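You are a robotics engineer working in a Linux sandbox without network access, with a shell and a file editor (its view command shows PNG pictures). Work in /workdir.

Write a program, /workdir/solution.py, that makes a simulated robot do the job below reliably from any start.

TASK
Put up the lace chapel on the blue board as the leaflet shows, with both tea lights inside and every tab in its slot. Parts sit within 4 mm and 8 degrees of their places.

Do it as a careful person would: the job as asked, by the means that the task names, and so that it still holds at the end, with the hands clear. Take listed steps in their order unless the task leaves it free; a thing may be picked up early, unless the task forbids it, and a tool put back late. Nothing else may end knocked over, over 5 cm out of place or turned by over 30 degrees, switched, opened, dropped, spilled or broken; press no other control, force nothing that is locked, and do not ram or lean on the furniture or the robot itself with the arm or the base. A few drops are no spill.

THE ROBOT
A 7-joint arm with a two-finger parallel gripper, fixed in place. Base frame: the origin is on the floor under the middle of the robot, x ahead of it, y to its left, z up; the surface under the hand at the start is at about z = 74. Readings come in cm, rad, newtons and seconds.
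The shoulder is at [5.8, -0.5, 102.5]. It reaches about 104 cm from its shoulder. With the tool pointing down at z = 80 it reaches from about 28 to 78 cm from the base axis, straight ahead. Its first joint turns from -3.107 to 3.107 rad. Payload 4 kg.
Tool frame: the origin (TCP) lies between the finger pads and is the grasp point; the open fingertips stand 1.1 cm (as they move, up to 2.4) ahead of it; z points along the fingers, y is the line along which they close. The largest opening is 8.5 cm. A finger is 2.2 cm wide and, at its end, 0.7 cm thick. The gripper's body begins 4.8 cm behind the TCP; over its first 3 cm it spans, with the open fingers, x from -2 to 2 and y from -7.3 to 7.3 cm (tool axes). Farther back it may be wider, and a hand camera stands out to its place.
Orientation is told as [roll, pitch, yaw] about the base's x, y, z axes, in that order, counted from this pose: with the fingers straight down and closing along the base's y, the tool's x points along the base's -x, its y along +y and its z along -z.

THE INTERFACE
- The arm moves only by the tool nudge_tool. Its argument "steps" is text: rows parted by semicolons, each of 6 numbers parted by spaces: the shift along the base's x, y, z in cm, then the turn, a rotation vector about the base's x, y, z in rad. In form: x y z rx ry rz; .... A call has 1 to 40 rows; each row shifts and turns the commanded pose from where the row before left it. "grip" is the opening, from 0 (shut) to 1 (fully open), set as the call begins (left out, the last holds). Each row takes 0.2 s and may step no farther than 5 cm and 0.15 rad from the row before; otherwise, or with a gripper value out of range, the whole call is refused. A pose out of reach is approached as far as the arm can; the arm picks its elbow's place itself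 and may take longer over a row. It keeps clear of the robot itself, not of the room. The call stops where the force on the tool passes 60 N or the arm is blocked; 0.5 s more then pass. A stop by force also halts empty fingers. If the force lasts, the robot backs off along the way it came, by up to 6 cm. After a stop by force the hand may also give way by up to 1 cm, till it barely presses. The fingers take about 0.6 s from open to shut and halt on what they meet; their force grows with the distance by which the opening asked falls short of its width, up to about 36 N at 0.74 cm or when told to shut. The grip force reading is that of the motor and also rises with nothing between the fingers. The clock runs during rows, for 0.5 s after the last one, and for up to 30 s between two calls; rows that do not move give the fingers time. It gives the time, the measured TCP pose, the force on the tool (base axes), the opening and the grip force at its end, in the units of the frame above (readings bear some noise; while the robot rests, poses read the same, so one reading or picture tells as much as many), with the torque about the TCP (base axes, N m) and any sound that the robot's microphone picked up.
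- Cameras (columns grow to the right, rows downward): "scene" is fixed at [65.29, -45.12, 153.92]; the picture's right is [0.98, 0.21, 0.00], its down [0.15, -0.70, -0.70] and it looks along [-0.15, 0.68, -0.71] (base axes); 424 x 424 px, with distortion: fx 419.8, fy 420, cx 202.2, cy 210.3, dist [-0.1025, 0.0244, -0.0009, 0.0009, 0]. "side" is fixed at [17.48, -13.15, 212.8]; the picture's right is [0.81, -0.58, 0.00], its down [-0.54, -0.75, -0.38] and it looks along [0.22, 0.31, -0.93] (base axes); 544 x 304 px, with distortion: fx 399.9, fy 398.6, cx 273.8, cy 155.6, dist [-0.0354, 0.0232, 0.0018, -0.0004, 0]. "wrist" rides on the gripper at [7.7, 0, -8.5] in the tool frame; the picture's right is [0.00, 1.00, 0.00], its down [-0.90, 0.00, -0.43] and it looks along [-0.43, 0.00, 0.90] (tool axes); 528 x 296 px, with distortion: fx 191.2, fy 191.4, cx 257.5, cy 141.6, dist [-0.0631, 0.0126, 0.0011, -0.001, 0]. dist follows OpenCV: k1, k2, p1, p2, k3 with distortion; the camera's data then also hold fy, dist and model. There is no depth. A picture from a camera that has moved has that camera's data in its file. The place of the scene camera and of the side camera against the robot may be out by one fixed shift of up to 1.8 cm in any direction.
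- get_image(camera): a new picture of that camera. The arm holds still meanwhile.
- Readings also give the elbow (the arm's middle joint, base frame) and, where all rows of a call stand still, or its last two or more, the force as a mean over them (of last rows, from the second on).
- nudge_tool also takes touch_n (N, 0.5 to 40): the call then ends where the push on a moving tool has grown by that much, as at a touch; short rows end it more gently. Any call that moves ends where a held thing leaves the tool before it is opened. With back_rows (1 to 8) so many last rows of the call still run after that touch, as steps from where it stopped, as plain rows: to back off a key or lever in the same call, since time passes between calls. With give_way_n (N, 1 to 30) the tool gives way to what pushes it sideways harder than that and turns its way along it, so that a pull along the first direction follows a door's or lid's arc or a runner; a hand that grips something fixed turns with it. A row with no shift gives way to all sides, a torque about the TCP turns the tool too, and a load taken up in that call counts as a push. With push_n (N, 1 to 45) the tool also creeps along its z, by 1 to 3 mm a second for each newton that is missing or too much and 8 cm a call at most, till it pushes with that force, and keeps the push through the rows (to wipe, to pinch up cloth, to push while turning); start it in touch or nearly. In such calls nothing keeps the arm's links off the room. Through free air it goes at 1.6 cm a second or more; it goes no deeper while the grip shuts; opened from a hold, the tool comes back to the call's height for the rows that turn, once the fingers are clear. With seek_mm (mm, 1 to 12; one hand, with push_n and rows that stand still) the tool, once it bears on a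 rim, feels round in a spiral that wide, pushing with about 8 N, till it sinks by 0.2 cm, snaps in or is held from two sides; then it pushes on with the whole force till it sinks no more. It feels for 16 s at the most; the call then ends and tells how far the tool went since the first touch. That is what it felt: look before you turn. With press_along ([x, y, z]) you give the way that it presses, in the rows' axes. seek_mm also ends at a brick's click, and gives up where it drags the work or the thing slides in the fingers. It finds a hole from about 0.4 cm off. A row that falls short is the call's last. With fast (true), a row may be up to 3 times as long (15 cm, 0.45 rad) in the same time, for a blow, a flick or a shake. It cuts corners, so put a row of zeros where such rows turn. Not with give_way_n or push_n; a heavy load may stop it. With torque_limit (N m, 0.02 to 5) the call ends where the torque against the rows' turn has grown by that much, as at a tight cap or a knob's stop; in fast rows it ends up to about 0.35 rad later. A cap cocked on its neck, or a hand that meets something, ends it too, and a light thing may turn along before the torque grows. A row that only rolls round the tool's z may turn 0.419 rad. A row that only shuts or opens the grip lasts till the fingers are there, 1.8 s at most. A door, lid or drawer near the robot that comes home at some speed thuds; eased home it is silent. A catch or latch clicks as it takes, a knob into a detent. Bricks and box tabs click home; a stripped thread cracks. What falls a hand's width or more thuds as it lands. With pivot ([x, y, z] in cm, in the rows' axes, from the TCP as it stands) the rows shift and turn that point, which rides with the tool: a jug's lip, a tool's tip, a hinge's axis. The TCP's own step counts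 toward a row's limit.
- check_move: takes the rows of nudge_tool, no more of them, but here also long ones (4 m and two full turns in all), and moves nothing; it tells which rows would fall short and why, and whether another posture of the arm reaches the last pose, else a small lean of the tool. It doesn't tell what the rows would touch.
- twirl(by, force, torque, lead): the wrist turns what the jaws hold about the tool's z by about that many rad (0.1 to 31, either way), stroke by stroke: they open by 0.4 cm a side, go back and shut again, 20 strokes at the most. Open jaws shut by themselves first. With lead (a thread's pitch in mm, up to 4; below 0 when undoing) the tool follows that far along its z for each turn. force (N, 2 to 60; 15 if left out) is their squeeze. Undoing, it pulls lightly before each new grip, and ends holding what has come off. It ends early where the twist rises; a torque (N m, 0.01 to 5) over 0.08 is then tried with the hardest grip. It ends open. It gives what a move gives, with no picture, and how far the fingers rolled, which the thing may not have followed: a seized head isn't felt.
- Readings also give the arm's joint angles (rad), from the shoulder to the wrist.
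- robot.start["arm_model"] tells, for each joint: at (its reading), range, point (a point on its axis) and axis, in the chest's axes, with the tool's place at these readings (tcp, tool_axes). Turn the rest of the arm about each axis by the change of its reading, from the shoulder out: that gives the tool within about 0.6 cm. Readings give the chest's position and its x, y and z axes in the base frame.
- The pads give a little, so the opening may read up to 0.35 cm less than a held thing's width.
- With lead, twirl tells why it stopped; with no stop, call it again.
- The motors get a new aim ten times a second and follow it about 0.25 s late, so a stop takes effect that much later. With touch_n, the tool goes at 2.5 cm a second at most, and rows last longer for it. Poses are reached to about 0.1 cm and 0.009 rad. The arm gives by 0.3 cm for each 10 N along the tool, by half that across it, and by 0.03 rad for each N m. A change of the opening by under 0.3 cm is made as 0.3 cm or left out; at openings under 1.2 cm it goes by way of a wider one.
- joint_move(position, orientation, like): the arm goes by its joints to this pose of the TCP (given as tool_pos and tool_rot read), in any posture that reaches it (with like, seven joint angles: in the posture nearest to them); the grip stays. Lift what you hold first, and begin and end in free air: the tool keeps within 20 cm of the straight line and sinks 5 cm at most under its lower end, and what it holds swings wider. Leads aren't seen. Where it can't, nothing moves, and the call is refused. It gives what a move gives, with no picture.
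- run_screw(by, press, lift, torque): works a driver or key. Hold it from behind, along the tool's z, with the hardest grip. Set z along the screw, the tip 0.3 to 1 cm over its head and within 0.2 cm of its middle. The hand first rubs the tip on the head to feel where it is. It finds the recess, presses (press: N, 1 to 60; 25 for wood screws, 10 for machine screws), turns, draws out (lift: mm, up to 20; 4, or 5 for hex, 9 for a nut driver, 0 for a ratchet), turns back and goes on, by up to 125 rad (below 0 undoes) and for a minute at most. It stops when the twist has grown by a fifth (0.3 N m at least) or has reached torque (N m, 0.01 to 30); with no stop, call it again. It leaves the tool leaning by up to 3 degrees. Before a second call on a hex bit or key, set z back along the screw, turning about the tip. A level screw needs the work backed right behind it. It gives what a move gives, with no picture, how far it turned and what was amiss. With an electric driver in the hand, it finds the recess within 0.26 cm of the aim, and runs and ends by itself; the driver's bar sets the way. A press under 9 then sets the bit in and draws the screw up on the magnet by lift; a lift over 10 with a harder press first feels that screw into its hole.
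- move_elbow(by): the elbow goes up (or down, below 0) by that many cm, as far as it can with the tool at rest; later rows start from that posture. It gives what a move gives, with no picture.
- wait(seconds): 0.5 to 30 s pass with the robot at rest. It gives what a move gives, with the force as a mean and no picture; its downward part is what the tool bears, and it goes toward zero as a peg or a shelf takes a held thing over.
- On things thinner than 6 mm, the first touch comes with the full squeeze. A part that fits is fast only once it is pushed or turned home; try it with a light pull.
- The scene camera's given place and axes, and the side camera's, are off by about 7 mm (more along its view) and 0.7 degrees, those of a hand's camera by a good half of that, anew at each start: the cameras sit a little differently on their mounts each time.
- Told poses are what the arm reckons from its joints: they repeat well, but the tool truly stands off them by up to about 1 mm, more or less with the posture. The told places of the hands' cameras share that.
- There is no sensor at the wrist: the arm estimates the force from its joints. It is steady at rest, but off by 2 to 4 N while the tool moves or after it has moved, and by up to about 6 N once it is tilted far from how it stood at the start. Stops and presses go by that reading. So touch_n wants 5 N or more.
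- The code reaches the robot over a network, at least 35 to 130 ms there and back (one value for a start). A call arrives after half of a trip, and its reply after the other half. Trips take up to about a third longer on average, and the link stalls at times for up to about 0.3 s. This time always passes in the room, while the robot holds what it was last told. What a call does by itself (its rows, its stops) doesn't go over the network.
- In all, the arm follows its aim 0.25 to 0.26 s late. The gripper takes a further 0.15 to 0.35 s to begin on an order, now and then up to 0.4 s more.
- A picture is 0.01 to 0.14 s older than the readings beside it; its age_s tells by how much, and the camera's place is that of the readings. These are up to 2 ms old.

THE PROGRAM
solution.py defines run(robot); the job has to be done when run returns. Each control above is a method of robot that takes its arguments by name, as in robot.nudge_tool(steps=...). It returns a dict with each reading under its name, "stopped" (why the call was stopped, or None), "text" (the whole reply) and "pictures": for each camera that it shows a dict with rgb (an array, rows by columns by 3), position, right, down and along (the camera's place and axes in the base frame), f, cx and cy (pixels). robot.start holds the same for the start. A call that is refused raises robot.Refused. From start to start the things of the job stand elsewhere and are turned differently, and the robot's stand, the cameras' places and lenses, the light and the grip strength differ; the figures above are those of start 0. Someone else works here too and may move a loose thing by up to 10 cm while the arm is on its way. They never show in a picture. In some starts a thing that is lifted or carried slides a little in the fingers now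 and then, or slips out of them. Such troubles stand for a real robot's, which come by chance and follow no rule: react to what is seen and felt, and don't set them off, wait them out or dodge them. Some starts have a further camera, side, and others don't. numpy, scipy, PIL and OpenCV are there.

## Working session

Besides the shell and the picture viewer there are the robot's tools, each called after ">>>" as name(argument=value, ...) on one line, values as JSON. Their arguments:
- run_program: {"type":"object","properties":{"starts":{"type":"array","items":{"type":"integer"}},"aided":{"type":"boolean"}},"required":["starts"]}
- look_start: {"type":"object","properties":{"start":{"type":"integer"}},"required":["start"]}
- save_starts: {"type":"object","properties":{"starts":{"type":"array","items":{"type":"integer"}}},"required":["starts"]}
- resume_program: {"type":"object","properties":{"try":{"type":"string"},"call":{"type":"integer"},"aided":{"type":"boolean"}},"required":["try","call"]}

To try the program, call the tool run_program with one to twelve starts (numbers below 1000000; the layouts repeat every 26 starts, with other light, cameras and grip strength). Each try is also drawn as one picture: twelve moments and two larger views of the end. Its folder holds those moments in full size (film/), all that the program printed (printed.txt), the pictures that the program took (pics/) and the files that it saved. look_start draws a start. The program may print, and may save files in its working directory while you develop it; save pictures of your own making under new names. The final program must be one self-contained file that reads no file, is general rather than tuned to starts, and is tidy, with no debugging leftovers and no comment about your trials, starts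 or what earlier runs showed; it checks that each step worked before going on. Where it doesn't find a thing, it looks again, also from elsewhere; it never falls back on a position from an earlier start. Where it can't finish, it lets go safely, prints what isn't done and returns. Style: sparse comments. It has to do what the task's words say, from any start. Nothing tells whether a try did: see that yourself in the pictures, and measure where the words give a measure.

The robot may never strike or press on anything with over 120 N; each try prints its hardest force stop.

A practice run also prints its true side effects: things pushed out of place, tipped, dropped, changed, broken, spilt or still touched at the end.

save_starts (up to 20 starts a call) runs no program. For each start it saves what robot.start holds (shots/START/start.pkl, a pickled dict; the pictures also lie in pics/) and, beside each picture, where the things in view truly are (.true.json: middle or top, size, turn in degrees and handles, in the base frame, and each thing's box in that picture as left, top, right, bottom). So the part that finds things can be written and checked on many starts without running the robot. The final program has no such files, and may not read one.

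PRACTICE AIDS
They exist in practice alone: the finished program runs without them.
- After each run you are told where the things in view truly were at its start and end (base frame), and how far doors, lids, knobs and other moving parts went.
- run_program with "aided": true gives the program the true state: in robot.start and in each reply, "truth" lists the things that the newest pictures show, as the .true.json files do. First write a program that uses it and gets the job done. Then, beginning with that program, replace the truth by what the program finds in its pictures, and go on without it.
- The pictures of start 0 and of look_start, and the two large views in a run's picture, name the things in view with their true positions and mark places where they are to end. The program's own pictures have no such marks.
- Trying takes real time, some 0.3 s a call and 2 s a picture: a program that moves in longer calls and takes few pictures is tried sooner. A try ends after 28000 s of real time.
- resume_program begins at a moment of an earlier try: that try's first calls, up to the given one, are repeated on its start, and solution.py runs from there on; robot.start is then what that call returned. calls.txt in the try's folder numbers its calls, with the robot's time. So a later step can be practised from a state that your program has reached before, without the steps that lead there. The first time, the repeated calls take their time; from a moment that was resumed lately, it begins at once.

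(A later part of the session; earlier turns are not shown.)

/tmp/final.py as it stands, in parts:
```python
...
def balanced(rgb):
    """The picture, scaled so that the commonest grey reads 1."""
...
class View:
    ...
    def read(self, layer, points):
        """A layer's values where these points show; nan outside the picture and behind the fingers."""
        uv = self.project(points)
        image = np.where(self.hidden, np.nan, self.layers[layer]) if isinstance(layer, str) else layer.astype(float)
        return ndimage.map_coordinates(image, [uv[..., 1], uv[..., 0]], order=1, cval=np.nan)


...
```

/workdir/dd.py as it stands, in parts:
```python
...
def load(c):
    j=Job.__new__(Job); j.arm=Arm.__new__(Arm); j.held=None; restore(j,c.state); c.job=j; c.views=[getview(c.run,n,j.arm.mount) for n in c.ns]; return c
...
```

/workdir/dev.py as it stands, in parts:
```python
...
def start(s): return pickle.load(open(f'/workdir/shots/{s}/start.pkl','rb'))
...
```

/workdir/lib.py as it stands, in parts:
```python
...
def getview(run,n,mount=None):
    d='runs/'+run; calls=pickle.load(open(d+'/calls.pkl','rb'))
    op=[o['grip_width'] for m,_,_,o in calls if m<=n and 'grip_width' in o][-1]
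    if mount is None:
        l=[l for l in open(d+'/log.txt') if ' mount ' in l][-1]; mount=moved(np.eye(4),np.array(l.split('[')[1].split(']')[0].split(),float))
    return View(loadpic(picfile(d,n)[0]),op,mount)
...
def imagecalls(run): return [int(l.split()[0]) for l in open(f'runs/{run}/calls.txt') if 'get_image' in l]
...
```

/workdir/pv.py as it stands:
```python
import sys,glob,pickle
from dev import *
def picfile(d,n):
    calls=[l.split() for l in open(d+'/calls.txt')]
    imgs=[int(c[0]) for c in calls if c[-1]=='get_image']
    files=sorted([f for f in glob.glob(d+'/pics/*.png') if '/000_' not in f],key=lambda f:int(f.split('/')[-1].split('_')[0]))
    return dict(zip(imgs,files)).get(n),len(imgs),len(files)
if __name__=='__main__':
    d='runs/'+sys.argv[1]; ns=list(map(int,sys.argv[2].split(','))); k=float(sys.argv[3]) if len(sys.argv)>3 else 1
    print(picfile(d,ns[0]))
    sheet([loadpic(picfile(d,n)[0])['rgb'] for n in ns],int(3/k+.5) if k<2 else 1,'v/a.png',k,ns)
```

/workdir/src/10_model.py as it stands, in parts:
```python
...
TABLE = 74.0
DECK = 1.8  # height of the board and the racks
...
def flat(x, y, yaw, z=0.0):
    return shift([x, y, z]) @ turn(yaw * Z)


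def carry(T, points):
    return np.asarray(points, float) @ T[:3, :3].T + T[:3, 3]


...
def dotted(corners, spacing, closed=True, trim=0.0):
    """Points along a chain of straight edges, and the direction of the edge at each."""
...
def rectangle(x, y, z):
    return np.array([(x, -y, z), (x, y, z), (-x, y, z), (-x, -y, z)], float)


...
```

```bash
cd /workdir && python3 rs.py '024_*' | cut -c1-900; cat mont.py
```

```text
# 024_start124
93 gable: F !105 part left tool! [125 ga 1.50 92° z0.4] [142 ga 1.50 91° z0.3] R31:pinch6.6>deck g6.6 [185 ga 1.81 91° z2.1] R13:scoop>board g0.23 t1 [233 ga 1.74 0° z0.7]
408 tall wall: F !419 part left tool! [438 ta 1.24 17° z1.8] R22:scoop>board g0.48 !448 fingers did not get tall wall! [466 ta 1.62 90° z2.2] [484 ta 1.45 90° z2.2] R26:pinch5>deck g4.99 [525 ta 1.41 92° z2.5] R13:scoop>board g0.44 !535 fingers did not get tall wall! [551 ta 1.33 91° z2.3] R15:scoop>board g0.23 t1 [594 ta 1.74 0° z0.7]
594 tall wall: !604 fingers did not get tall wall! [620 ta 0.11 169° z14.4] [654 ta 1.72 89° z1.9] R26:pinch5>deck g4.99 [692 ta 1.67 90° z1.9] R13:scoop>board g0.23 t4 [766 ta 0.97 3° z0.4] [782 ta 1.39 3° z0.6]
782 roof: !786 roof was moved!
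786 roof: MOVED !788 roof was moved!
836 fence: F !849 part left tool! [869 fe 1.92 63° z1.7] R26:pinch5.8>deck g5.8 [909 fe 1.71 87° z1.8] R12:scoop>board g0.23 t1 [952 fe 1.91 0° z0.7]
# 024_start125
224 tall wall: F !235 part left tool! [254 ta 1.77 77° z0.3] R12:scoop>board g0.23 t1 [300 ta 1.75 0° z0.6]
355 tall wall: F !371 left tool in part! [392 ta 1.35 0° z0.6]
552 fir: F !566 part left tool! [585 fi 1.37 0° z0.7]
# 024_start126
# 024_start127
93 gable: F !106 part left tool! [127 ga 1.54 0° z0.6]
392 fence: F !405 part left tool! [424 fe 1.11 21° z1.7] R49:scoop>board g0.47 !434 fingers did not get fence! [450 fe 1.46 86° z2.1] R31:pinch5.8>deck g5.8 [496 fe 1.83 88° z1.9] R13:scoop>board g0.25 t4 [574 fe 1.89 0° z0.7]
574 fence: !583 fingers did not get fence! [599 fe 1.86 89° z1.9] R30:pinch5.8>deck g5.8 [643 fe 1.81 88° z1.9] R13:scoop>board g0.25 t3 [714 fe 1.90 0° z0.6]
798 fir: F !809 part left tool! [830 fi 1.56 19° z-0.1] R64:scoop>board
830 fir: t1 [876 fi 1.57 19° z-0.1] R68:scoop>rack [894 fi 1.49 19° z-0.1] R68:scoop>rack g0.25 t2 [958 fi 1.68 0° z0.6]
958 fir: MOVED t1
# 024_start128
125 gable: F !136 part left tool! [158 ga 1.71 87° z1.4] R30:pinch6.6>deck g6.59 [200 ga 1.87 90° z2.0] R13:scoop>board g0.24 t1 [243 ga 1.93 0° z0.7]
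406 roof: F !418 part left tool! [437 ro 1.83 0° z0.0]
652 fir: F !663 part left tool! [683 fi 1.36 92° z2.4] R29:face>rack g0.24 t1 [726 fi 1.47 0° z0.6]
# 024_start129
287 tall wall: F !299 part left tool! [319 ta 1.57 90° z2.0] R34:pinch5>deck g4.99 [363 ta 1.67 90° z1.9] R17:scoop>rack g0.26 t2 [424 ta 1.71 0° z0.5]
581 fence: F !592 part left tool! [611 fe 1.82 89° z0.0] R29:pinch5.8>deck g5.79 [654 fe 1.77 87° z1.8] R12:scoop>board g0.26 t1 [698 fe 2.05 0° z0.7]
753 fir: F !764 part left tool! [783 fi 1.79 69° z1.8] R64:scoop>board [799 fi 1.80 69° z1.8] R64:scoop>board g0.0 !808 fingers did not get fir! [825 fi 1.81 90° z1.9] R123:pinch2>deck [841 fi 1.81 90° z1.9] R123:pinch2>deck g3.49 !848 fingers did not get fir! [864 fi 1.78 90° z1.9] R125:pinch2>deck [881 fi 1.78 90° z1.9] R125:pinch2>deck g3.39 !887 fingers did not get fir! [903 fi 1.65 90° z1.9] R131:pinch2>deck [920 fi 1.79 90° z1.9] R131:pinch2>deck g3.39 !926 fingers did not get fir! [943 fi 1.78 89° z1.8] R126:pinch2>deck [959 fi 1.74 90° z1.8] R131:pinch2>deck g3.52 !966 fingers did not get fir! [983 fi 1.78 90° z1.9] R133:pinch2>deck [1000 fi 1.72 89° z1.8] R128:pinch2>deck g3.49 !1007 fingers did not get fir! [1023 fi 1.77 90° z1.9] R134:pinch2>deck [1039 fi 1.84 90° z1.9] R134:pinch2>deck g3.46 !1045 fingers did not get fir! [1061 fi 1.80 90° z1.9] R136:pinch2>deck [1078 fi 1.74
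# 024_start130
96 gable: F !111 part left tool! [131 ga 1.71 0° z0.6]
443 fence: F !454 part left tool! [473 fe 1.69 89° z1.9] R29:pinch5.8>deck g5.8 [516 fe 1.94 87° z1.8] R12:scoop>board g0.24 t1 [561 fe 1.98 0° z0.7]
561 fence: F !573 part left tool! [592 fe 1.85 71° z0.7] R27:pinch5.8>deck g5.48 !600 fingers did not get fence! [616 fe 1.88 90° z0.1] [633 fe 1.85 90° z0.1] R31:pinch5.8>deck g5.8 [674 fe 1.75 87° z1.8] R14:scoop>board g0.24 t5 [758 fe 2.05 0° z0.7]
# 024_start131
72 tea light: [112 te 1.82 0° z1.8]
140 gable: F !151 part left tool! [170 ga 1.64 91° z2.0] R21:scoop>board g0.23 t6 [257 ga 1.73 0° z0.7]
284 long wall: F !295 part left tool! [314 lo 1.58 171° z8.3] R1002:face>board [330 lo 1.76 9° z1.8] R3:face>board g0.23 t1 [373 lo 1.81 0° z0.7]
401 tall wall: !410 part left tool! [431 ta 1.93 0° z0.7]
558 fence: !569 part left tool!
# 024_start132
70 tea light: [112 te 1.93 0° z1.8]
275 tall wall: F !286 part left tool! [307 ta 1.61 90° z2.0] R25:pinch5>deck g5.0 [346 ta 1.66 90° z2.0] R12:scoop>board g0.25 t1 [389 ta 1.61 0° z0.6]
389 tall wall: F !405 left tool in part! [429 ta 0.99 0° z0.6] [446 ta 1.19 0° z0.6]
700 fir: F !711 part left tool! [731 fi 1.47 9° z1.8] R13:scoop>board g0.25 MOVED t30 !987 fir does not go into its slot! [1020 fi 1.76 95° z1.4] R100:pinch2>deck [1037 fi 1.83 95° z1.4] R100:pinch2>deck g2.0 [1079 fi 1.80 90° z1.8] R12:scoop>board g0.25 t1 [1123 fi 1.71 0° z0.6]
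# 024_start133
48 tea light: !53 tea light was moved!
53 tea light: MOVED !55 tea light was moved!
99 gable: F !112 part left tool! [131 ga 1.40 89° z5.0] R14:scoop>board g0.24 t9 [251 ga 1.64 0° z0.6]
388 tall wall: F !399 part left tool! [418 ta 1.57 75° z0.1] R27:pinch5>deck g4.99 [459 ta 1.56 89° z1.9] R13:scoop>board g0.24 t2 [521 ta 1.65 0° z0.6]
797 fir: F !808 part left tool! [827 fi 1.27 60° z1.3] R63:face>board PUSH [850 fi 1.69 65° z-0.0] R129:scoop>board
850 fir: t1 [894 fi 1.74 65° z0.0] R138:scoop>board [911 fi 1.70 66° z0.1] R148:scoop>board g0.0 !921 fingers did not get fir! [938 fi 1.78 72° z0.2] R1001:face>board [955 fi 1.72 72° z0.2] R1001:face>board GAVE
# 024_start134
49 tea light: !54 tea light was moved!
405 spire: F !418 part left tool! [437 sp 1.80 0° z0.0]
462 fence: F !474 part left tool! [495 fe 1.88 4° z0.5]
656 fir: F !667 part left tool! [687 fi 1.18 0° z0.6]
# 024_start135
49 tea light: !59 held thing left tool! [80 te 2.19 0° z-0.0]
249 tall wall: F !261 part left tool! [280 ta 1.58 90° z0.1] R31:pinch5>deck g5.0 [324 ta 1.85 90° z1.9] R13:scoop>board g0.24 t1 [373 ta 1.63 0° z0.6]
373 tall wall: F !385 part left tool! [404 ta 1.58 102° z2.8] R26:pinch5>deck g5.0 [442 ta 1.78 89° z1.9] R14:scoop>board g0.24 t1 [489 ta 1.76 0° z0.6]
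562 spire: F !575 part left tool! [596 sp 1.81 0° z-0.0]
676 fence: t5
795 fir: !804 part left tool! [825 fi 1.13 4° z1.8] R1:face>board g0.24 t1 [868 fi 1.56 91° z2.0] [888 fi 1.54 91° z1.9] R86:pinch4.6>deck
888 fir: !898 fingers did not get fir! [917 fi 1.49 0° z0.6] [935 fi 1.46 0° z0.5] [954 fi 1.64 90° z1.9] R31:pinch2>deck g2.0 [996 fi 1.71 91° z1.9] R13:scoop>board g0.24 t7 [1088 fi 1.42 0° z0.5]
import pickle,sys,cv2,numpy as np
W,H,N=(480,480,4) if sys.argv[1]=="scene" else (640,360,3)
cam=sys.argv[1]; ss=list(map(int,sys.argv[3:])); ims=[]
for s in ss:
    d=pickle.load(open(f'shots/{s}/start.pkl','rb'))
    if cam not in d['pictures']: print(s,'none'); continue
    im=d['pictures'][cam]['rgb'][:,:,::-1].copy(); print(s,im.shape,d['pictures'][cam]['f'],d['pictures'][cam]['position'],d['tool_pos'],d['tool_rot'])
    k=min(W/im.shape[1],H/im.shape[0]); im=cv2.resize(im,None,fx=k,fy=k,interpolation=cv2.INTER_CUBIC)
    c=np.zeros((H,W,3),np.uint8); c[:im.shape[0],:im.shape[1]]=im[:H,:W]; cv2.putText(c,str(s),(5,25),0,0.8,(0,255,255),2); ims.append(c)
while len(ims)%N: ims.append(np.zeros((H,W,3),np.uint8))
cv2.imwrite(sys.argv[2],np.vstack([np.hstack(ims[i:i+N]) for i in range(0,len(ims),N)]))
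```

```bash
cd /workdir && ls -l --time-style=full-iso runs/024_start131 | grep -v view | cut -c24-; ls -l --time-style=full-iso runs/024_start131/view588.pkl runs/024_start124/log.txt| cut -c24-; cat cs.py; cat runs/024_start131/pics/000_wrist.json | head -c 600; python3 - <<'E'
import cv2,glob,numpy as np
fs=sorted(glob.glob('runs/024_start126/pics/*_wrist.png'))[:9]
ims=[cv2.resize(cv2.imread(f),(528,296)) for f in fs]
print(cv2.imread(fs[0]).shape, cv2.imread('runs/024_start131/pics/000_wrist.png').shape)
cv2.imwrite('v/a.png',np.vstack([np.hstack(ims[i:i+3]) for i in (0,3,6)]))
E
```

```text
t   13218 1970-01-01 00:00:00.000000000 +0000 calls.txt
t   40418 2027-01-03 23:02:05.826910675 +0000 cases.pkl
t    4096 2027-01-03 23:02:26.657027487 +0000 film
t 1115357 1970-01-01 00:00:00.000000000 +0000 film.png
t   40590 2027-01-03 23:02:05.817026608 +0000 log.txt
t   12288 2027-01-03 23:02:05.221965522 +0000 pics
t       0 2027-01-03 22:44:56.461089666 +0000 printed.txt
t   95948 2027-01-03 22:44:56.133221621 +0000 solution.py
t  119204 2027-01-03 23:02:05.823125012 +0000 states.pkl
t  84488 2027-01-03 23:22:48.325079015 +0000 runs/024_start124/log.txt
t 128905 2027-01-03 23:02:07.855965746 +0000 runs/024_start131/view588.pkl
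from dd import *
def case(run,n):
    run=glob.glob(f'runs/{run}')[0]
    cs=pickle.load(open(f'{run}/cases.pkl','rb')); k=max(m for m in cs if m<=n); d=cs[k]; c=Case(); c.n=k; c.run=run[5:]
    j=Job.__new__(Job); j.arm=Arm.__new__(Arm); j.held=None; restore(j,d); c.job=j; q=d['case']
    c.part=j.things[q['part']]; c.kind=c.part.kind; c.others=[t for t in j.things if t is not c.part]; c.centre=q['centre']; c.hints=q['hints']; c.ns=q['views']; c.views=[]
    for m in c.ns:
        if not glob.glob(f'{run}/view{m}.pkl'): c.views.append(getview(c.run,m,j.arm.mount)); continue
        p=pickle.load(open(f'{run}/view{m}.pkl','rb')); p['rgb']=cv2.imdecode(p['rgb'],1); c.views.append(View(p,p['opening'],j.arm.mount))
    return c
def solve(c): return find_fallen(c.views,[],c.kind,c.others,c.centre,18,c.hints[:1])
def ev(v): return np.repeat((v.layers[[k for k in HEIGHT if k in v.layers][0]]*127+128).clip(0,255).astype(np.uint8)[...,None],3,2)
def prep(c): mark_evidence(c.views,c.kind,c.others)
def truths(c):
    calls=pickle.load(open(f'runs/{c.run}/calls.pkl','rb')); key=c.kind.split()[0]
    ts={tuple(t['centre']):t for n,a,k,o in calls if n in c.ns[-8:] for t in o.get('truth',[]) if key in t['name']}
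    known=[carry(t.pose,[0,0,HEIGHT[c.kind]/2]) for t in c.others if t.kind==c.kind]
    return [t for t in ts.values() if all(norm(p-t['centre'])>0.5 for p in known)]
{"position": [35.94, 29.61, 116.44], "right": [0.0006, 1.0, 0.0014], "down": [0.9028, -0.0011, 0.43], "along": [0.43, 0.0009, -0.9028], "f": 191.2, "cx": 257.5, "cy": 141.6, "fy": 191.4, "dist": [-0.0631, 0.0126, 0.0011, -0.001, 0], "model": "radial", "age_s": 0.105}(296, 528, 3) (296, 528, 3)
```

View /workdir/v/a.png

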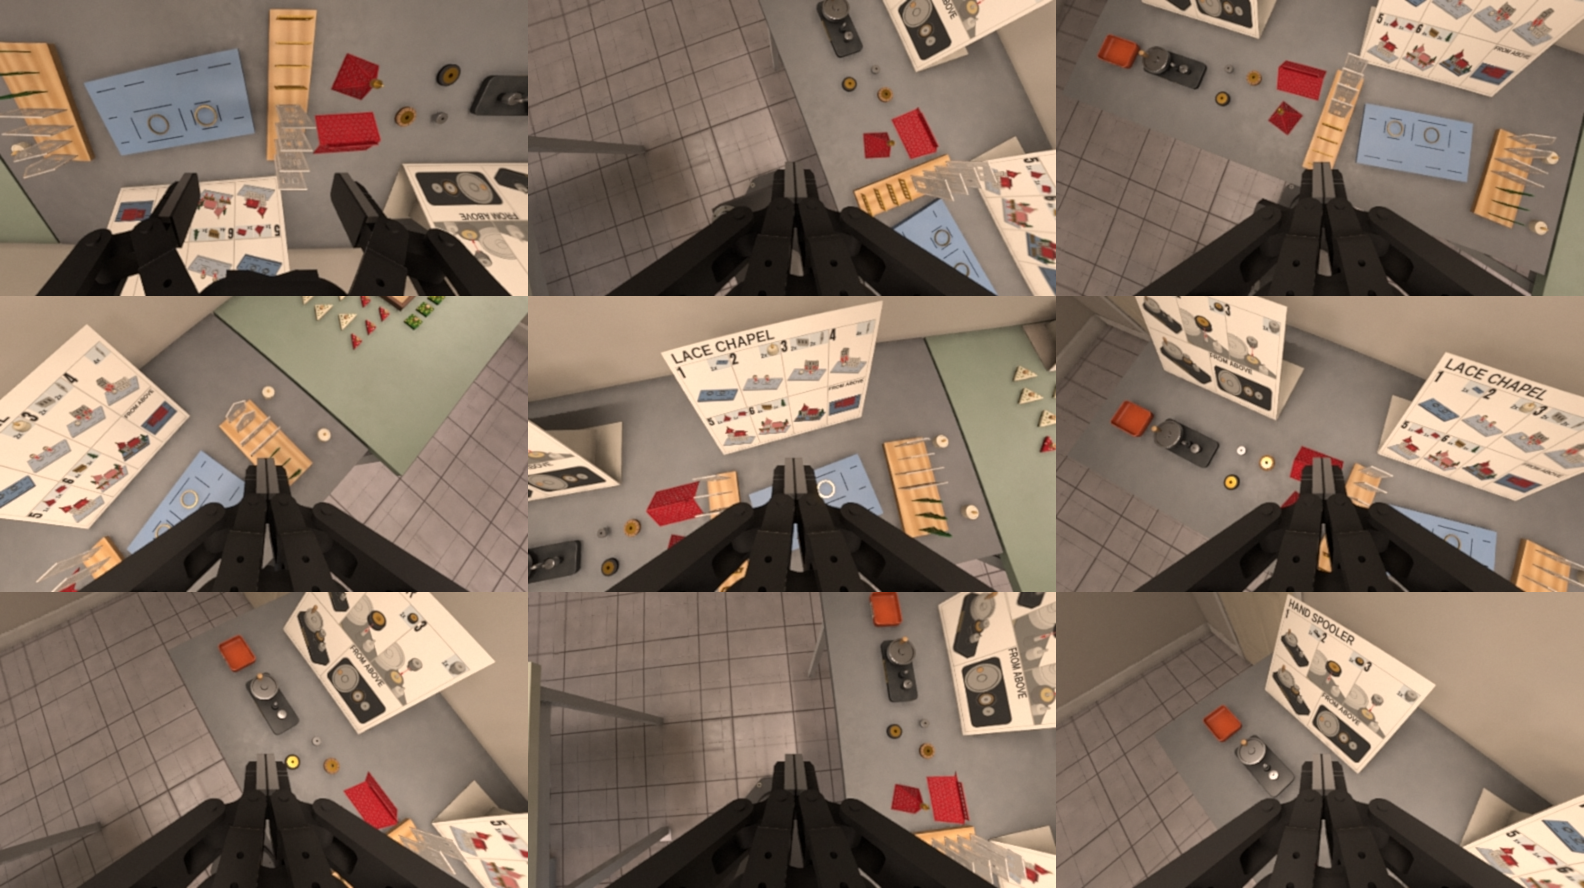

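>>> save_starts(starts=[126,300,301,302,303,304,305,306,307,308,309,310,311,312,313,314,315,316,317,318])

```text
shots/126: start.pkl, pics/000_scene.true.json, pics/000_wrist.true.json, pics/000_side.true.json
shots/300: start.pkl, pics/000_scene.true.json, pics/000_wrist.true.json, pics/000_side.true.json
shots/301: start.pkl, pics/000_scene.true.json, pics/000_wrist.true.json, pics/000_side.true.json
shots/302: start.pkl, pics/000_scene.true.json, pics/000_wrist.true.json, pics/000_side.true.json
shots/303: start.pkl, pics/000_scene.true.json, pics/000_wrist.true.json, pics/000_side.true.json
shots/304: start.pkl, pics/000_scene.true.json, pics/000_wrist.true.json, pics/000_side.true.json
shots/305: start.pkl, pics/000_scene.true.json, pics/000_wrist.true.json, pics/000_side.true.json
shots/306: start.pkl, pics/000_scene.true.json, pics/000_wrist.true.json, pics/000_side.true.json
shots/307: start.pkl, pics/000_scene.true.json, pics/000_wrist.true.json, pics/000_side.true.json
shots/308: start.pkl, pics/000_scene.true.json, pics/000_wrist.true.json, pics/000_side.true.json
shots/309: start.pkl, pics/000_scene.true.json, pics/000_wrist.true.json, pics/000_side.true.json
shots/310: start.pkl, pics/000_scene.true.json, pics/000_wrist.true.json, pics/000_side.true.json
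shots/311: start.pkl, pics/000_scene.true.json, pics/000_wrist.true.json, pics/000_side.true.json
shots/312: start.pkl, pics/000_scene.true.json, pics/000_wrist.true.json, pics/000_side.true.json
shots/313: start.pkl, pics/000_scene.true.json, pics/000_wrist.true.json, pics/000_side.true.json
shots/314: start.pkl, pics/000_scene.true.json, pics/000_wrist.true.json, pics/000_side.true.json
shots/315: start.pkl, pics/000_scene.true.json, pics/000_wrist.true.json, pics/000_side.true.json
shots/316: start.pkl, pics/000_scene.true.json, pics/000_wrist.true.json, pics/000_side.true.json
shots/317: start.pkl, pics/000_scene.true.json, pics/000_wrist.true.json, pics/000_side.true.json
shots/318: start.pkl, pics/000_scene.true.json, pics/000_wrist.true.json, pics/000_side.true.json
```

```bash
cd /workdir && ls shots | sort -n | tr '\n' ' '; ls shots/126 shots/126/pics; head -c 700 shots/126/pics/000_wrist.true.json; echo; cat dd.py | head -40; cat lib.py | head -30; free -m
```

```text
0 1 2 3 4 5 6 7 8 9 10 11 12 13 14 15 16 17 18 19 20 21 22 23 24 25 126 300 301 302 303 304 305 306 307 308 309 310 311 312 313 314 315 316 317 318 shots/126:
pics
start.pkl

shots/126/pics:
000_scene.json
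000_scene.png
000_scene.true.json
000_side.json
000_side.png
000_side.true.json
000_wrist.json
000_wrist.png
000_wrist.true.json
{"time_s": 0.0, "things": [{"name": "blue slotted board", "centre": [47.7, -15.0, 75.1], "size": [32.0, 17.0, 2.2], "yaw": -80.0, "tilt": 0, "foot_top_z": [74.0, 76.2], "box": [83, 49, 255, 155]}, {"name": "lace fence", "centre": [31.9, 9.0, 76.8], "size": [5.8, 0.2, 4.2], "yaw": -90.0, "tilt": 0, "foot_top_z": [74.6, 78.9], "box": [276, 15, 314, 21]}, {"name": "lace fence", "centre": [35.7, 9.0, 76.8], "size": [5.8, 0.2, 4.2], "yaw": -90.0, "tilt": 0, "foot_top_z": [74.6, 78.9], "box": [275, 42, 312, 45]}, {"name": "lace fence", "centre": [39.5, 9.0, 76.8], "size": [5.8, 0.2, 4.2], "yaw": -90.0, "tilt": 0, "foot_top_z": [74.6, 78.9], "box": [275, 64, 310, 67]}, {"name": "lace fence", "centr
from lib import *
class Case: pass
def cases(pat):
    out=[]
    for d in sorted(glob.glob('runs/'+pat)):
        L=open(d+'/log.txt').read().split('\n'); st=pickle.load(open(d+'/states.pkl','rb')); ic=imagecalls(d[5:]); c=None
        for l in L:
            if l[12:16]=='DROP':
                c=Case(); c.run=d[5:]; c.n=int(l[:4]); c.kind,T=eval(l[17:]); c.T=np.array(T); c.state=st[c.n]
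            if l[12:15]=='END' and c: c.ns=[n for n in ic if c.n<n<=int(l[:4])]; out.append(c); c=None
    return out
def load(c):
    j=Job.__new__(Job); j.arm=Arm.__new__(Arm); j.held=None; restore(j,c.state); c.job=j; c.views=[getview(c.run,n,j.arm.mount) for n in c.ns]; return c
def crop(v,p,half=60,k=1.5,im=None):
    im=v.lens['rgb'] if im is None else im
    q=np.clip(np.rint(v.project(np.array(p,float))).astype(int),0,[527,295]); im=np.pad(im,((half,)*2,(half,)*2)+((0,0),)*(im.ndim-2))
    return cv2.resize(im[q[1]:q[1]+2*half,q[0]:q[0]+2*half],None,fx=k,fy=k,interpolation=cv2.INTER_CUBIC)
if __name__=='__main__':
    ims=[];lab=[]
    for i,c in enumerate(cases(sys.argv[1])):
        load(c); print(i,c.run,c.kind,c.T[:3,3],len(c.ns)); ims.append(crop(c.views[2],np.r_[c.T[:2,3],78],65,1.6)); lab.append(i)
    sheet(ims,6,'v/a.png',1,lab)
def over(v,kind,T,half=65,k=2):
    im=cv2.resize(np.ascontiguousarray(v.lens['rgb']),None,fx=k,fy=k,interpolation=cv2.INTER_CUBIC)
    L=[v.project(carry(T,outline(kind)))] if kind in PANELS else [cv2.convexHull(v.project(carry(T,b)).astype(np.float32))[:,0] for b in pieces(kind)]+[v.project(carry(T,[[0,0,HEIGHT[kind]-1.2],[0,0,HEIGHT[kind]]]))]
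    for l in L: cv2.polylines(im,[np.rint(((l+.5)*k-.5)*8).astype(np.int32)],True,(255,0,255),1,cv2.LINE_AA,3)
    q=np.clip(np.rint(v.project(carry(T,cloud(kind).mean(0)))*k).astype(int),0,[527*k,295*k]).astype(int); h=int(half*k); im=np.pad(im,((h,h),(h,h),(0,0)))
    return im[q[1]:q[1]+2*h,q[0]:q[0]+2*h]
def truthof(c,T):
    if c.kind not in PANELS: return ''
    calls=pickle.load(open(f'runs/{c.run}/calls.pkl','rb')); key=c.kind.split()[0]
    ts=[t for n,a,k,o in calls if n in c.ns for t in o.get('truth',[]) if key in t['name']]
    if not ts: return ''
    p=carry(T,[0,0,HEIGHT[c.kind]/2]); t=min(ts,key=lambda t:norm(p-t['centre'])); z=carry(T,hull(c.kind))[:,2]
    return 'err %s tilt %.0f/%s z %s'%((p-t['centre']).round(2),np.degrees(np.arccos(T[2,2])),t['tilt'],(np.array([z.min(),z.max()])-t['foot_top_z']).round(2))
import glob,time,pickle,json,sys
exec(compile(''.join(open(f).read() for f in sorted(glob.glob('/workdir/src/[0-8]*.py'))),'solution_src','exec'))
from dev import sheet,truth,start,loadpic
np.set_printoptions(precision=3,suppress=True,linewidth=200)
def xyt(T): return np.r_[T[:2,3],np.degrees(np.arctan2(T[1,0],T[0,0]))].round(2)
def overlay(view,items,k=2):
    im=cv2.resize(np.ascontiguousarray(view.lens['rgb']),None,fx=k,fy=k,interpolation=cv2.INTER_CUBIC)
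    for kind,T in items:
        L=[rectangle(*PLATES[kind],DECK),np.array([[0,0,DECK],[5,0,DECK]])] if kind in PLATES else [on_leaflet(rectangle(20.5,14.85,0)),rectangle(20.5,12.5,0)+11.1*Y] if kind=='leaflet' else [circle(1.8,1.8)] if kind=='tea light' else [outline(kind)] if kind in PANELS else pieces(kind)
        for l in L:
            uv=(view.project(carry(T,dotted(l,1)[0]))+.5)*k-.5
            cv2.polylines(im,[np.rint(uv*8).astype(np.int32)],True,(0,255,0),1,cv2.LINE_AA,3)
    c=cv2.findContours(cv2.resize(view.hidden.astype(np.uint8),None,fx=k,fy=k),cv2.RETR_LIST,cv2.CHAIN_APPROX_NONE)[0]; cv2.drawContours(im,c,-1,(255,0,255),1)
    return im
from pv import picfile
def P(r): return shift(r['tool_pos']) @ turn(Rotation.from_euler('xyz', r['tool_rot']).as_rotvec()) @ DOWN
def getview(run,n,mount=None):
    d='runs/'+run; calls=pickle.load(open(d+'/calls.pkl','rb'))
    op=[o['grip_width'] for m,_,_,o in calls if m<=n and 'grip_width' in o][-1]
    if mount is None:
        l=[l for l in open(d+'/log.txt') if ' mount ' in l][-1]; mount=moved(np.eye(4),np.array(l.split('[')[1].split(']')[0].split(),float))
    return View(loadpic(picfile(d,n)[0]),op,mount)
def orthov(view,o,u,v,ur,vr,res):
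    a,b=np.meshgrid(np.arange(ur[0],ur[1],1/res),np.arange(vr[1],vr[0],-1/res))
    uv=view.project(np.array(o)+a[...,None]*np.array(u)+b[...,None]*np.array(v)).astype(np.float32)
    from dev import grid
    return grid(cv2.remap(view.lens['rgb'],uv[...,0],uv[...,1],cv2.INTER_CUBIC),ur,vr,res)
def imagecalls(run): return [int(l.split()[0]) for l in open(f'runs/{run}/calls.txt') if 'get_image' in l]
def showmarks(view,kind,T,slots=(),reach=.25,k=4,half=60):
    im=cv2.resize(np.ascontiguousarray(view.lens['rgb']),None,fx=k,fy=k,interpolation=cv2.INTER_CUBIC)
               total        used        free      shared  buff/cache   available
Mem:            3984         357        3326          13         532        3626
Swap:              0           0           0
```

>>> save_starts(starts=[319,320,321,322,323,324,325,326,327,328,329,330,331,332,333,334,335,336,337,338])

```text
shots/319: start.pkl, pics/000_scene.true.json, pics/000_wrist.true.json, pics/000_side.true.json
shots/320: start.pkl, pics/000_scene.true.json, pics/000_wrist.true.json, pics/000_side.true.json
shots/321: start.pkl, pics/000_scene.true.json, pics/000_wrist.true.json, pics/000_side.true.json
shots/322: start.pkl, pics/000_scene.true.json, pics/000_wrist.true.json, pics/000_side.true.json
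shots/323: start.pkl, pics/000_scene.true.json, pics/000_wrist.true.json, pics/000_side.true.json
shots/324: start.pkl, pics/000_scene.true.json, pics/000_wrist.true.json, pics/000_side.true.json
shots/325: start.pkl, pics/000_scene.true.json, pics/000_wrist.true.json, pics/000_side.true.json
shots/326: start.pkl, pics/000_scene.true.json, pics/000_wrist.true.json, pics/000_side.true.json
shots/327: start.pkl, pics/000_scene.true.json, pics/000_wrist.true.json, pics/000_side.true.json
shots/328: start.pkl, pics/000_scene.true.json, pics/000_wrist.true.json, pics/000_side.true.json
shots/329: start.pkl, pics/000_scene.true.json, pics/000_wrist.true.json, pics/000_side.true.json
shots/330: start.pkl, pics/000_scene.true.json, pics/000_wrist.true.json, pics/000_side.true.json
shots/331: start.pkl, pics/000_scene.true.json, pics/000_wrist.true.json, pics/000_side.true.json
shots/332: start.pkl, pics/000_scene.true.json, pics/000_wrist.true.json, pics/000_side.true.json
shots/333: start.pkl, pics/000_scene.true.json, pics/000_wrist.true.json, pics/000_side.true.json
shots/334: start.pkl, pics/000_scene.true.json, pics/000_wrist.true.json, pics/000_side.true.json
shots/335: start.pkl, pics/000_scene.true.json, pics/000_wrist.true.json, pics/000_side.true.json
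shots/336: start.pkl, pics/000_scene.true.json, pics/000_wrist.true.json, pics/000_side.true.json
shots/337: start.pkl, pics/000_scene.true.json, pics/000_wrist.true.json, pics/000_side.true.json
shots/338: start.pkl, pics/000_scene.true.json, pics/000_wrist.true.json, pics/000_side.true.json
```

>>> save_starts(starts=[339,340,341,342,343,344,345,346,347,348,349,350,351,352,353,354,355,356,357,358])

```text
shots/339: start.pkl, pics/000_scene.true.json, pics/000_wrist.true.json, pics/000_side.true.json
shots/340: start.pkl, pics/000_scene.true.json, pics/000_wrist.true.json, pics/000_side.true.json
shots/341: start.pkl, pics/000_scene.true.json, pics/000_wrist.true.json, pics/000_side.true.json
shots/342: start.pkl, pics/000_scene.true.json, pics/000_wrist.true.json, pics/000_side.true.json
shots/343: start.pkl, pics/000_scene.true.json, pics/000_wrist.true.json, pics/000_side.true.json
shots/344: start.pkl, pics/000_scene.true.json, pics/000_wrist.true.json, pics/000_side.true.json
shots/345: start.pkl, pics/000_scene.true.json, pics/000_wrist.true.json, pics/000_side.true.json
shots/346: start.pkl, pics/000_scene.true.json, pics/000_wrist.true.json, pics/000_side.true.json
shots/347: start.pkl, pics/000_scene.true.json, pics/000_wrist.true.json, pics/000_side.true.json
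shots/348: start.pkl, pics/000_scene.true.json, pics/000_wrist.true.json, pics/000_side.true.json
shots/349: start.pkl, pics/000_scene.true.json, pics/000_wrist.true.json, pics/000_side.true.json
shots/350: start.pkl, pics/000_scene.true.json, pics/000_wrist.true.json, pics/000_side.true.json
shots/351: start.pkl, pics/000_scene.true.json, pics/000_wrist.true.json, pics/000_side.true.json
shots/352: start.pkl, pics/000_scene.true.json, pics/000_wrist.true.json, pics/000_side.true.json
shots/353: start.pkl, pics/000_scene.true.json, pics/000_wrist.true.json, pics/000_side.true.json
shots/354: start.pkl, pics/000_scene.true.json, pics/000_wrist.true.json, pics/000_side.true.json
shots/355: start.pkl, pics/000_scene.true.json, pics/000_wrist.true.json, pics/000_side.true.json
shots/356: start.pkl, pics/000_scene.true.json, pics/000_wrist.true.json, pics/000_side.true.json
shots/357: start.pkl, pics/000_scene.true.json, pics/000_wrist.true.json, pics/000_side.true.json
shots/358: start.pkl, pics/000_scene.true.json, pics/000_wrist.true.json, pics/000_side.true.json
```

>>> save_starts(starts=[359,360,361,362,363,364,365,366,367,368,369,370,371,372,373,374,375,376,377,378])

```text
shots/359: start.pkl, pics/000_scene.true.json, pics/000_wrist.true.json, pics/000_side.true.json
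shots/360: start.pkl, pics/000_scene.true.json, pics/000_wrist.true.json, pics/000_side.true.json
shots/361: start.pkl, pics/000_scene.true.json, pics/000_wrist.true.json, pics/000_side.true.json
shots/362: start.pkl, pics/000_scene.true.json, pics/000_wrist.true.json, pics/000_side.true.json
shots/363: start.pkl, pics/000_scene.true.json, pics/000_wrist.true.json, pics/000_side.true.json
shots/364: start.pkl, pics/000_scene.true.json, pics/000_wrist.true.json, pics/000_side.true.json
shots/365: start.pkl, pics/000_scene.true.json, pics/000_wrist.true.json, pics/000_side.true.json
shots/366: start.pkl, pics/000_scene.true.json, pics/000_wrist.true.json, pics/000_side.true.json
shots/367: start.pkl, pics/000_scene.true.json, pics/000_wrist.true.json, pics/000_side.true.json
shots/368: start.pkl, pics/000_scene.true.json, pics/000_wrist.true.json, pics/000_side.true.json
shots/369: start.pkl, pics/000_scene.true.json, pics/000_wrist.true.json, pics/000_side.true.json
shots/370: start.pkl, pics/000_scene.true.json, pics/000_wrist.true.json, pics/000_side.true.json
shots/371: start.pkl, pics/000_scene.true.json, pics/000_wrist.true.json, pics/000_side.true.json
shots/372: start.pkl, pics/000_scene.true.json, pics/000_wrist.true.json, pics/000_side.true.json
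shots/373: start.pkl, pics/000_scene.true.json, pics/000_wrist.true.json, pics/000_side.true.json
shots/374: start.pkl, pics/000_scene.true.json, pics/000_wrist.true.json, pics/000_side.true.json
shots/375: start.pkl, pics/000_scene.true.json, pics/000_wrist.true.json, pics/000_side.true.json
shots/376: start.pkl, pics/000_scene.true.json, pics/000_wrist.true.json, pics/000_side.true.json
shots/377: start.pkl, pics/000_scene.true.json, pics/000_wrist.true.json, pics/000_side.true.json
shots/378: start.pkl, pics/000_scene.true.json, pics/000_wrist.true.json, pics/000_side.true.json
```

>>> save_starts(starts=[379,380,381,382,383,384,385,386,387,388,389,390,391,392,393,394,395,396,397,398])

```text
shots/379: start.pkl, pics/000_scene.true.json, pics/000_wrist.true.json, pics/000_side.true.json
shots/380: start.pkl, pics/000_scene.true.json, pics/000_wrist.true.json, pics/000_side.true.json
shots/381: start.pkl, pics/000_scene.true.json, pics/000_wrist.true.json, pics/000_side.true.json
shots/382: start.pkl, pics/000_scene.true.json, pics/000_wrist.true.json, pics/000_side.true.json
shots/383: start.pkl, pics/000_scene.true.json, pics/000_wrist.true.json, pics/000_side.true.json
shots/384: start.pkl, pics/000_scene.true.json, pics/000_wrist.true.json, pics/000_side.true.json
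shots/385: start.pkl, pics/000_scene.true.json, pics/000_wrist.true.json, pics/000_side.true.json
shots/386: start.pkl, pics/000_scene.true.json, pics/000_wrist.true.json, pics/000_side.true.json
shots/387: start.pkl, pics/000_scene.true.json, pics/000_wrist.true.json, pics/000_side.true.json
shots/388: start.pkl, pics/000_scene.true.json, pics/000_wrist.true.json, pics/000_side.true.json
shots/389: start.pkl, pics/000_scene.true.json, pics/000_wrist.true.json, pics/000_side.true.json
shots/390: start.pkl, pics/000_scene.true.json, pics/000_wrist.true.json, pics/000_side.true.json
shots/391: start.pkl, pics/000_scene.true.json, pics/000_wrist.true.json, pics/000_side.true.json
shots/392: start.pkl, pics/000_scene.true.json, pics/000_wrist.true.json, pics/000_side.true.json
shots/393: start.pkl, pics/000_scene.true.json, pics/000_wrist.true.json, pics/000_side.true.json
shots/394: start.pkl, pics/000_scene.true.json, pics/000_wrist.true.json, pics/000_side.true.json
shots/395: start.pkl, pics/000_scene.true.json, pics/000_wrist.true.json, pics/000_side.true.json
shots/396: start.pkl, pics/000_scene.true.json, pics/000_wrist.true.json, pics/000_side.true.json
shots/397: start.pkl, pics/000_scene.true.json, pics/000_wrist.true.json, pics/000_side.true.json
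shots/398: start.pkl, pics/000_scene.true.json, pics/000_wrist.true.json, pics/000_side.true.json
```

```bash
cd /workdir && mkdir -p keep && cp -r runs/024_start126 keep/ && cat > wb.py <<'E'
from lib import *
rows=[]
for d in sorted(glob.glob('shots/*'),key=lambda s:int(s[6:])):
    s=pickle.load(open(d+'/start.pkl','rb')); p=s['pictures']['wrist']; v=View(p,s['grip_width'],np.eye(4))
    th=[t for c in ('wrist','scene') for t in json.load(open(d+f'/pics/000_{c}.true.json'))['things']]
    b=[t for t in th if 'board' in t['name']]
    if not b: print('no board',d); continue
    T=flat(*b[0]['centre'][:2],np.radians(b[0]['yaw']),TABLE); rgb=p['rgb'].astype(np.float32)
    def col(pts): return np.nanmedian([v.read(np.where(v.fingers,np.nan,rgb[...,i]),pts) for i in range(3)],1)
    tab=col(carry(T,dotted(rectangle(18.5,11,0),1)[0])); bo=col(carry(T,dotted(rectangle(14,4,DECK),1)[0]))
    fing=np.median(rgb[275:,215:300].reshape(-1,3),0)
    est=np.median((rgb+1e-3)/(balanced(rgb)+1e-5),(0,1))
    rows.append(np.r_[int(d[6:]),tab/tab.mean(),tab.mean(),est/est.mean(),est.mean(),bo/tab,fing,(rgb.max(-1)>=254).mean()])
R=np.array(rows); np.set_printoptions(precision=2)
err=norm(R[:,1:4]-R[:,5:8],axis=1)
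print(len(R),'nan',np.isnan(err).sum()); print(np.nanpercentile(R[:,1:],[0,5,50,95,100],0))
for r in R[np.argsort(-np.nan_to_num(err))[:8]]: print(r)
print('casts')
for r in R[np.argsort(-np.nan_to_num(norm(R[:,1:4]-1,axis=1)))[:8]]: print(r)
print('levels')
for r in R[np.argsort(np.nan_to_num(R[:,4],nan=100))][[0,1,2,-3,-2,-1]]: print(r)
E
python3 wb.py 2>&1 | grep -v Warn
```

```text
126 nan 0
[[  0.91   0.99   0.9   82.36   0.94   0.98   0.89  83.45   0.92   1.02   1.31  12.    12.    11.     0.  ]
 [  0.96   1.     0.94  91.37   0.97   0.99   0.95  94.6    0.98   1.15   1.43  16.    16.    14.     0.  ]
 [  1.     1.01   0.99 113.07   1.01   1.01   0.98 116.07   1.06   1.26   1.5   24.    23.    22.     0.  ]
 [  1.05   1.02   1.03 140.63   1.05   1.02   1.03 137.18   1.13   1.35   1.63 149.   145.   132.     0.  ]
 [  1.11   1.1    1.06 154.8    1.13   1.02   1.07 152.94   1.24   1.46   1.76 194.   188.   175.     0.02]]
[126.     1.11   0.99   0.9  110.03   0.94   0.99   1.07 131.63   1.02   1.21   1.45  26.    21.    18.     0.  ]
[380.     0.94   1.1    0.96 139.76   0.99   1.01   1.   119.1    0.98   1.02   1.38 157.   152.   139.     0.  ]
[349.     0.91   1.06   1.03 120.17   0.98   1.01   1.   111.76   0.99   1.05   1.31  94.    93.    94.     0.  ]
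[329.     1.04   1.04   0.92 110.79   1.     1.01   0.99 110.82   0.97   1.19   1.62  18.    19.    18.     0.  ]
[  5.     1.05   1.05   0.9  118.03   1.03   1.     0.97 120.56   0.97   1.13   1.52 103.   101.    98.     0.  ]
[  6.     0.98   1.01   1.01 115.73   1.03   1.     0.97 115.71   1.07   1.24   1.48 112.   123.   106.     0.  ]
[350.     1.05   1.01   0.94 143.61   1.01   1.01   0.98 127.43   0.92   1.14   1.44  21.    21.    20.     0.  ]
[338.     0.98   1.     1.01 120.32   1.02   1.01   0.97 119.51   1.06   1.26   1.48  16.    16.    15.     0.  ]
casts
[126.     1.11   0.99   0.9  110.03   0.94   0.99   1.07 131.63   1.02   1.21   1.45  26.    21.    18.     0.  ]
[344.     1.09   1.     0.91 105.87   1.13   0.98   0.89 111.13   1.05   1.25   1.53 124.   122.    99.     0.  ]
[380.     0.94   1.1    0.96 139.76   0.99   1.01   1.   119.1    0.98   1.02   1.38 157.   152.   139.     0.  ]
[ 12.     1.08   1.     0.91  93.49   1.07   1.01   0.92 104.87   1.09   1.36   1.68 102.   102.    85.     0.  ]
[  5.     1.05   1.05   0.9  118.03   1.03   1.     0.97 120.56   0.97   1.13   1.52 103.   101.    98.     0.  ]
[349.     0.91   1.06   1.03 120.17   0.98   1.01   1.   111.76   0.99   1.05   1.31  94.    93.    94.     0.  ]
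[326.     1.07   1.02   0.91 109.28   1.07   1.02   0.91 112.12   1.08   1.29   1.54  22.    20.    16.     0.  ]
[329.     1.04   1.04   0.92 110.79   1.     1.01   0.99 110.82   0.97   1.19   1.62  18.    19.    18.     0.  ]
levels
[24.    1.01  1.01  0.98 82.36  1.02  1.01  0.97 83.84  1.06  1.26  1.5  16.   16.   14.    0.  ]
[323.     0.98   1.02   1.    82.65   1.     1.01   0.99  86.43   1.     1.18   1.44  73.    75.    73.     0.  ]
[ 0.    1.    1.01  0.99 83.33  1.03  1.01  0.96 92.92  1.14  1.32  1.57 85.   92.   79.    0.  ]
[ 18.     1.     1.01   0.99 147.81   1.01   1.01   0.98 152.94   1.07   1.26   1.52  26.    26.    25.     0.01]
[333.     0.98   1.01   1.02 151.72   0.98   1.01   1.01 152.1    1.06   1.26   1.51  26.    27.    26.     0.02]
[367.     1.01   1.01   0.98 154.8    1.04   1.     0.96 142.84   0.98   1.14   1.39  27.    25.    24.     0.02]
```

```bash
cd /workdir && cat > wb2.py <<'E'
from lib import *
import warnings; warnings.simplefilter('ignore')
def ft(v):
    rgb=cv2.blur(v.lens['rgb'].astype(np.float32),(5,5)); px=rgb[v.fingers]; px=px[px.mean(1)<50]; m=px.mean(0); return m/m.mean(),m.mean(),len(px)
rows=[]
for d in sorted(glob.glob('shots/*'),key=lambda s:int(s[6:])):
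    s=pickle.load(open(d+'/start.pkl','rb')); p=s['pictures']['wrist']; v=View(p,s['grip_width'],np.eye(4))
    th=[t for c in ('wrist','scene') for t in json.load(open(d+f'/pics/000_{c}.true.json'))['things']]
    b=[t for t in th if 'board' in t['name']]
    T=flat(*b[0]['centre'][:2],np.radians(b[0]['yaw']),TABLE); rgb=p['rgb'].astype(np.float32)
    def col(pts): return np.nanmedian([v.read(np.where(v.fingers,np.nan,rgb[...,i]),pts) for i in range(3)],1)
    bo=col(carry(T,dotted(rectangle(14,4,DECK),1)[0]))/[1.06,1.26,1.5]
    rows.append(np.r_[int(d[6:]),bo/bo.mean(),ft(v)[0],ft(v)[1:]])
R=np.array(rows); w=R[:,1]-R[:,3]; f=R[:,4]-R[:,6]
print('warm',np.percentile(w,[0,2,10,50,90,98,100]),'green',np.percentile(R[:,2],[0,50,100]))
k=np.polyfit(f,w,1); print(k,np.percentile(w-np.polyval(k,f),[0,5,50,95,100])); print(np.percentile(norm(R[:,1:4]-R[:,4:7],axis=1),[50,90,100]))
for r in R[np.argsort(-abs(w))[:5]]: print(r)
for run in ['024_start126','024_start125']:
  for n in imagecalls(run)[:60:1 if '126' in run else 5]:
    v=getview(run,n,np.eye(4)); rgb=v.lens['rgb'].astype(np.float32); est=np.median((rgb+1e-3)/(balanced(rgb)+1e-5),(0,1))
    print(n,ft(v)[0],round(ft(v)[1]),est/est.mean(),est.mean().round())
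E
python3 wb2.py
```

```text
warm [-0.101 -0.084 -0.06   0.009  0.069  0.128  0.213] green [0.986 1.005 1.02 ]
[ 0.656 -0.059] [-0.045 -0.023 -0.     0.024  0.04 ]
[0.068 0.093 0.155]
[  126.        1.111     0.99      0.898     1.211     0.984     0.805    22.688 16717.   ]
[  326.        1.07      1.015     0.915     1.137     1.024     0.839    22.349 15982.   ]
[  344.        1.081     0.993     0.926     1.19      0.994     0.816    19.642 15426.   ]
[  324.        0.94      1.018     1.042     0.955     1.027     1.018    22.032 17131.   ]
[  385.        1.055     0.99      0.954     1.092     1.006     0.902    18.131 17901.   ]
3 [1.205 0.988 0.807] 23 [0.941 0.988 1.071] 160.0
5 [1.189 0.989 0.823] 30 [0.947 0.987 1.065] 152.0
7 [1.181 0.989 0.83 ] 32 [0.96  0.987 1.053] 166.0
9 [1.201 0.989 0.81 ] 29 [0.962 0.987 1.051] 162.0
11 [1.199 0.987 0.814] 30 [0.944 0.988 1.068] 158.0
13 [1.182 0.988 0.83 ] 33 [1. 1. 1.] 130.0
16 [1.2  0.99 0.81] 23 [1. 1. 1.] 119.0
18 [1.173 0.988 0.839] 36 [1. 1. 1.] 132.0
20 [1.2   0.989 0.811] 26 [0.94  0.989 1.072] 160.0
22 [1.188 0.988 0.825] 32 [1. 1. 1.] 139.0
24 [1.191 0.989 0.82 ] 30 [0.952 0.987 1.062] 161.0
26 [1.175 0.988 0.836] 34 [1.125 0.999 0.876] 143.0
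28 [1.185 0.988 0.827] 29 [0.944 0.988 1.068] 159.0
30 [1.183 0.988 0.829] 29 [0.944 0.988 1.068] 162.0
3 [1.067 1.009 0.924] 29 [1.043 1.001 0.956] 111.0
13 [1.065 1.008 0.927] 32 [1.033 1.008 0.959] 118.0
24 [1.053 1.007 0.939] 25 [1.026 1.006 0.968] 113.0
36 [1.067 0.999 0.934] 24 [1.027 1.006 0.967] 112.0
48 [1.065 1.006 0.928] 31 [1.045 0.994 0.96 ] 126.0
64 [1.059 1.01  0.931] 26 [1.026 1.006 0.967] 99.0
87 [1.063 1.007 0.93 ] 24 [1.027 1.006 0.967] 99.0
111 [1.094 1.008 0.898] 23 [1.03  1.007 0.963] 104.0
155 [1.065 1.009 0.926] 26 [1.032 1.004 0.965] 110.0
184 [1.097 1.006 0.897] 23 [1.031 1.004 0.966] 101.0
228 [1.067 1.008 0.925] 23 [1.023 1.008 0.969] 106.0
248 [1.09  1.014 0.895] 22 [1.023 1.007 0.97 ] 102.0
```

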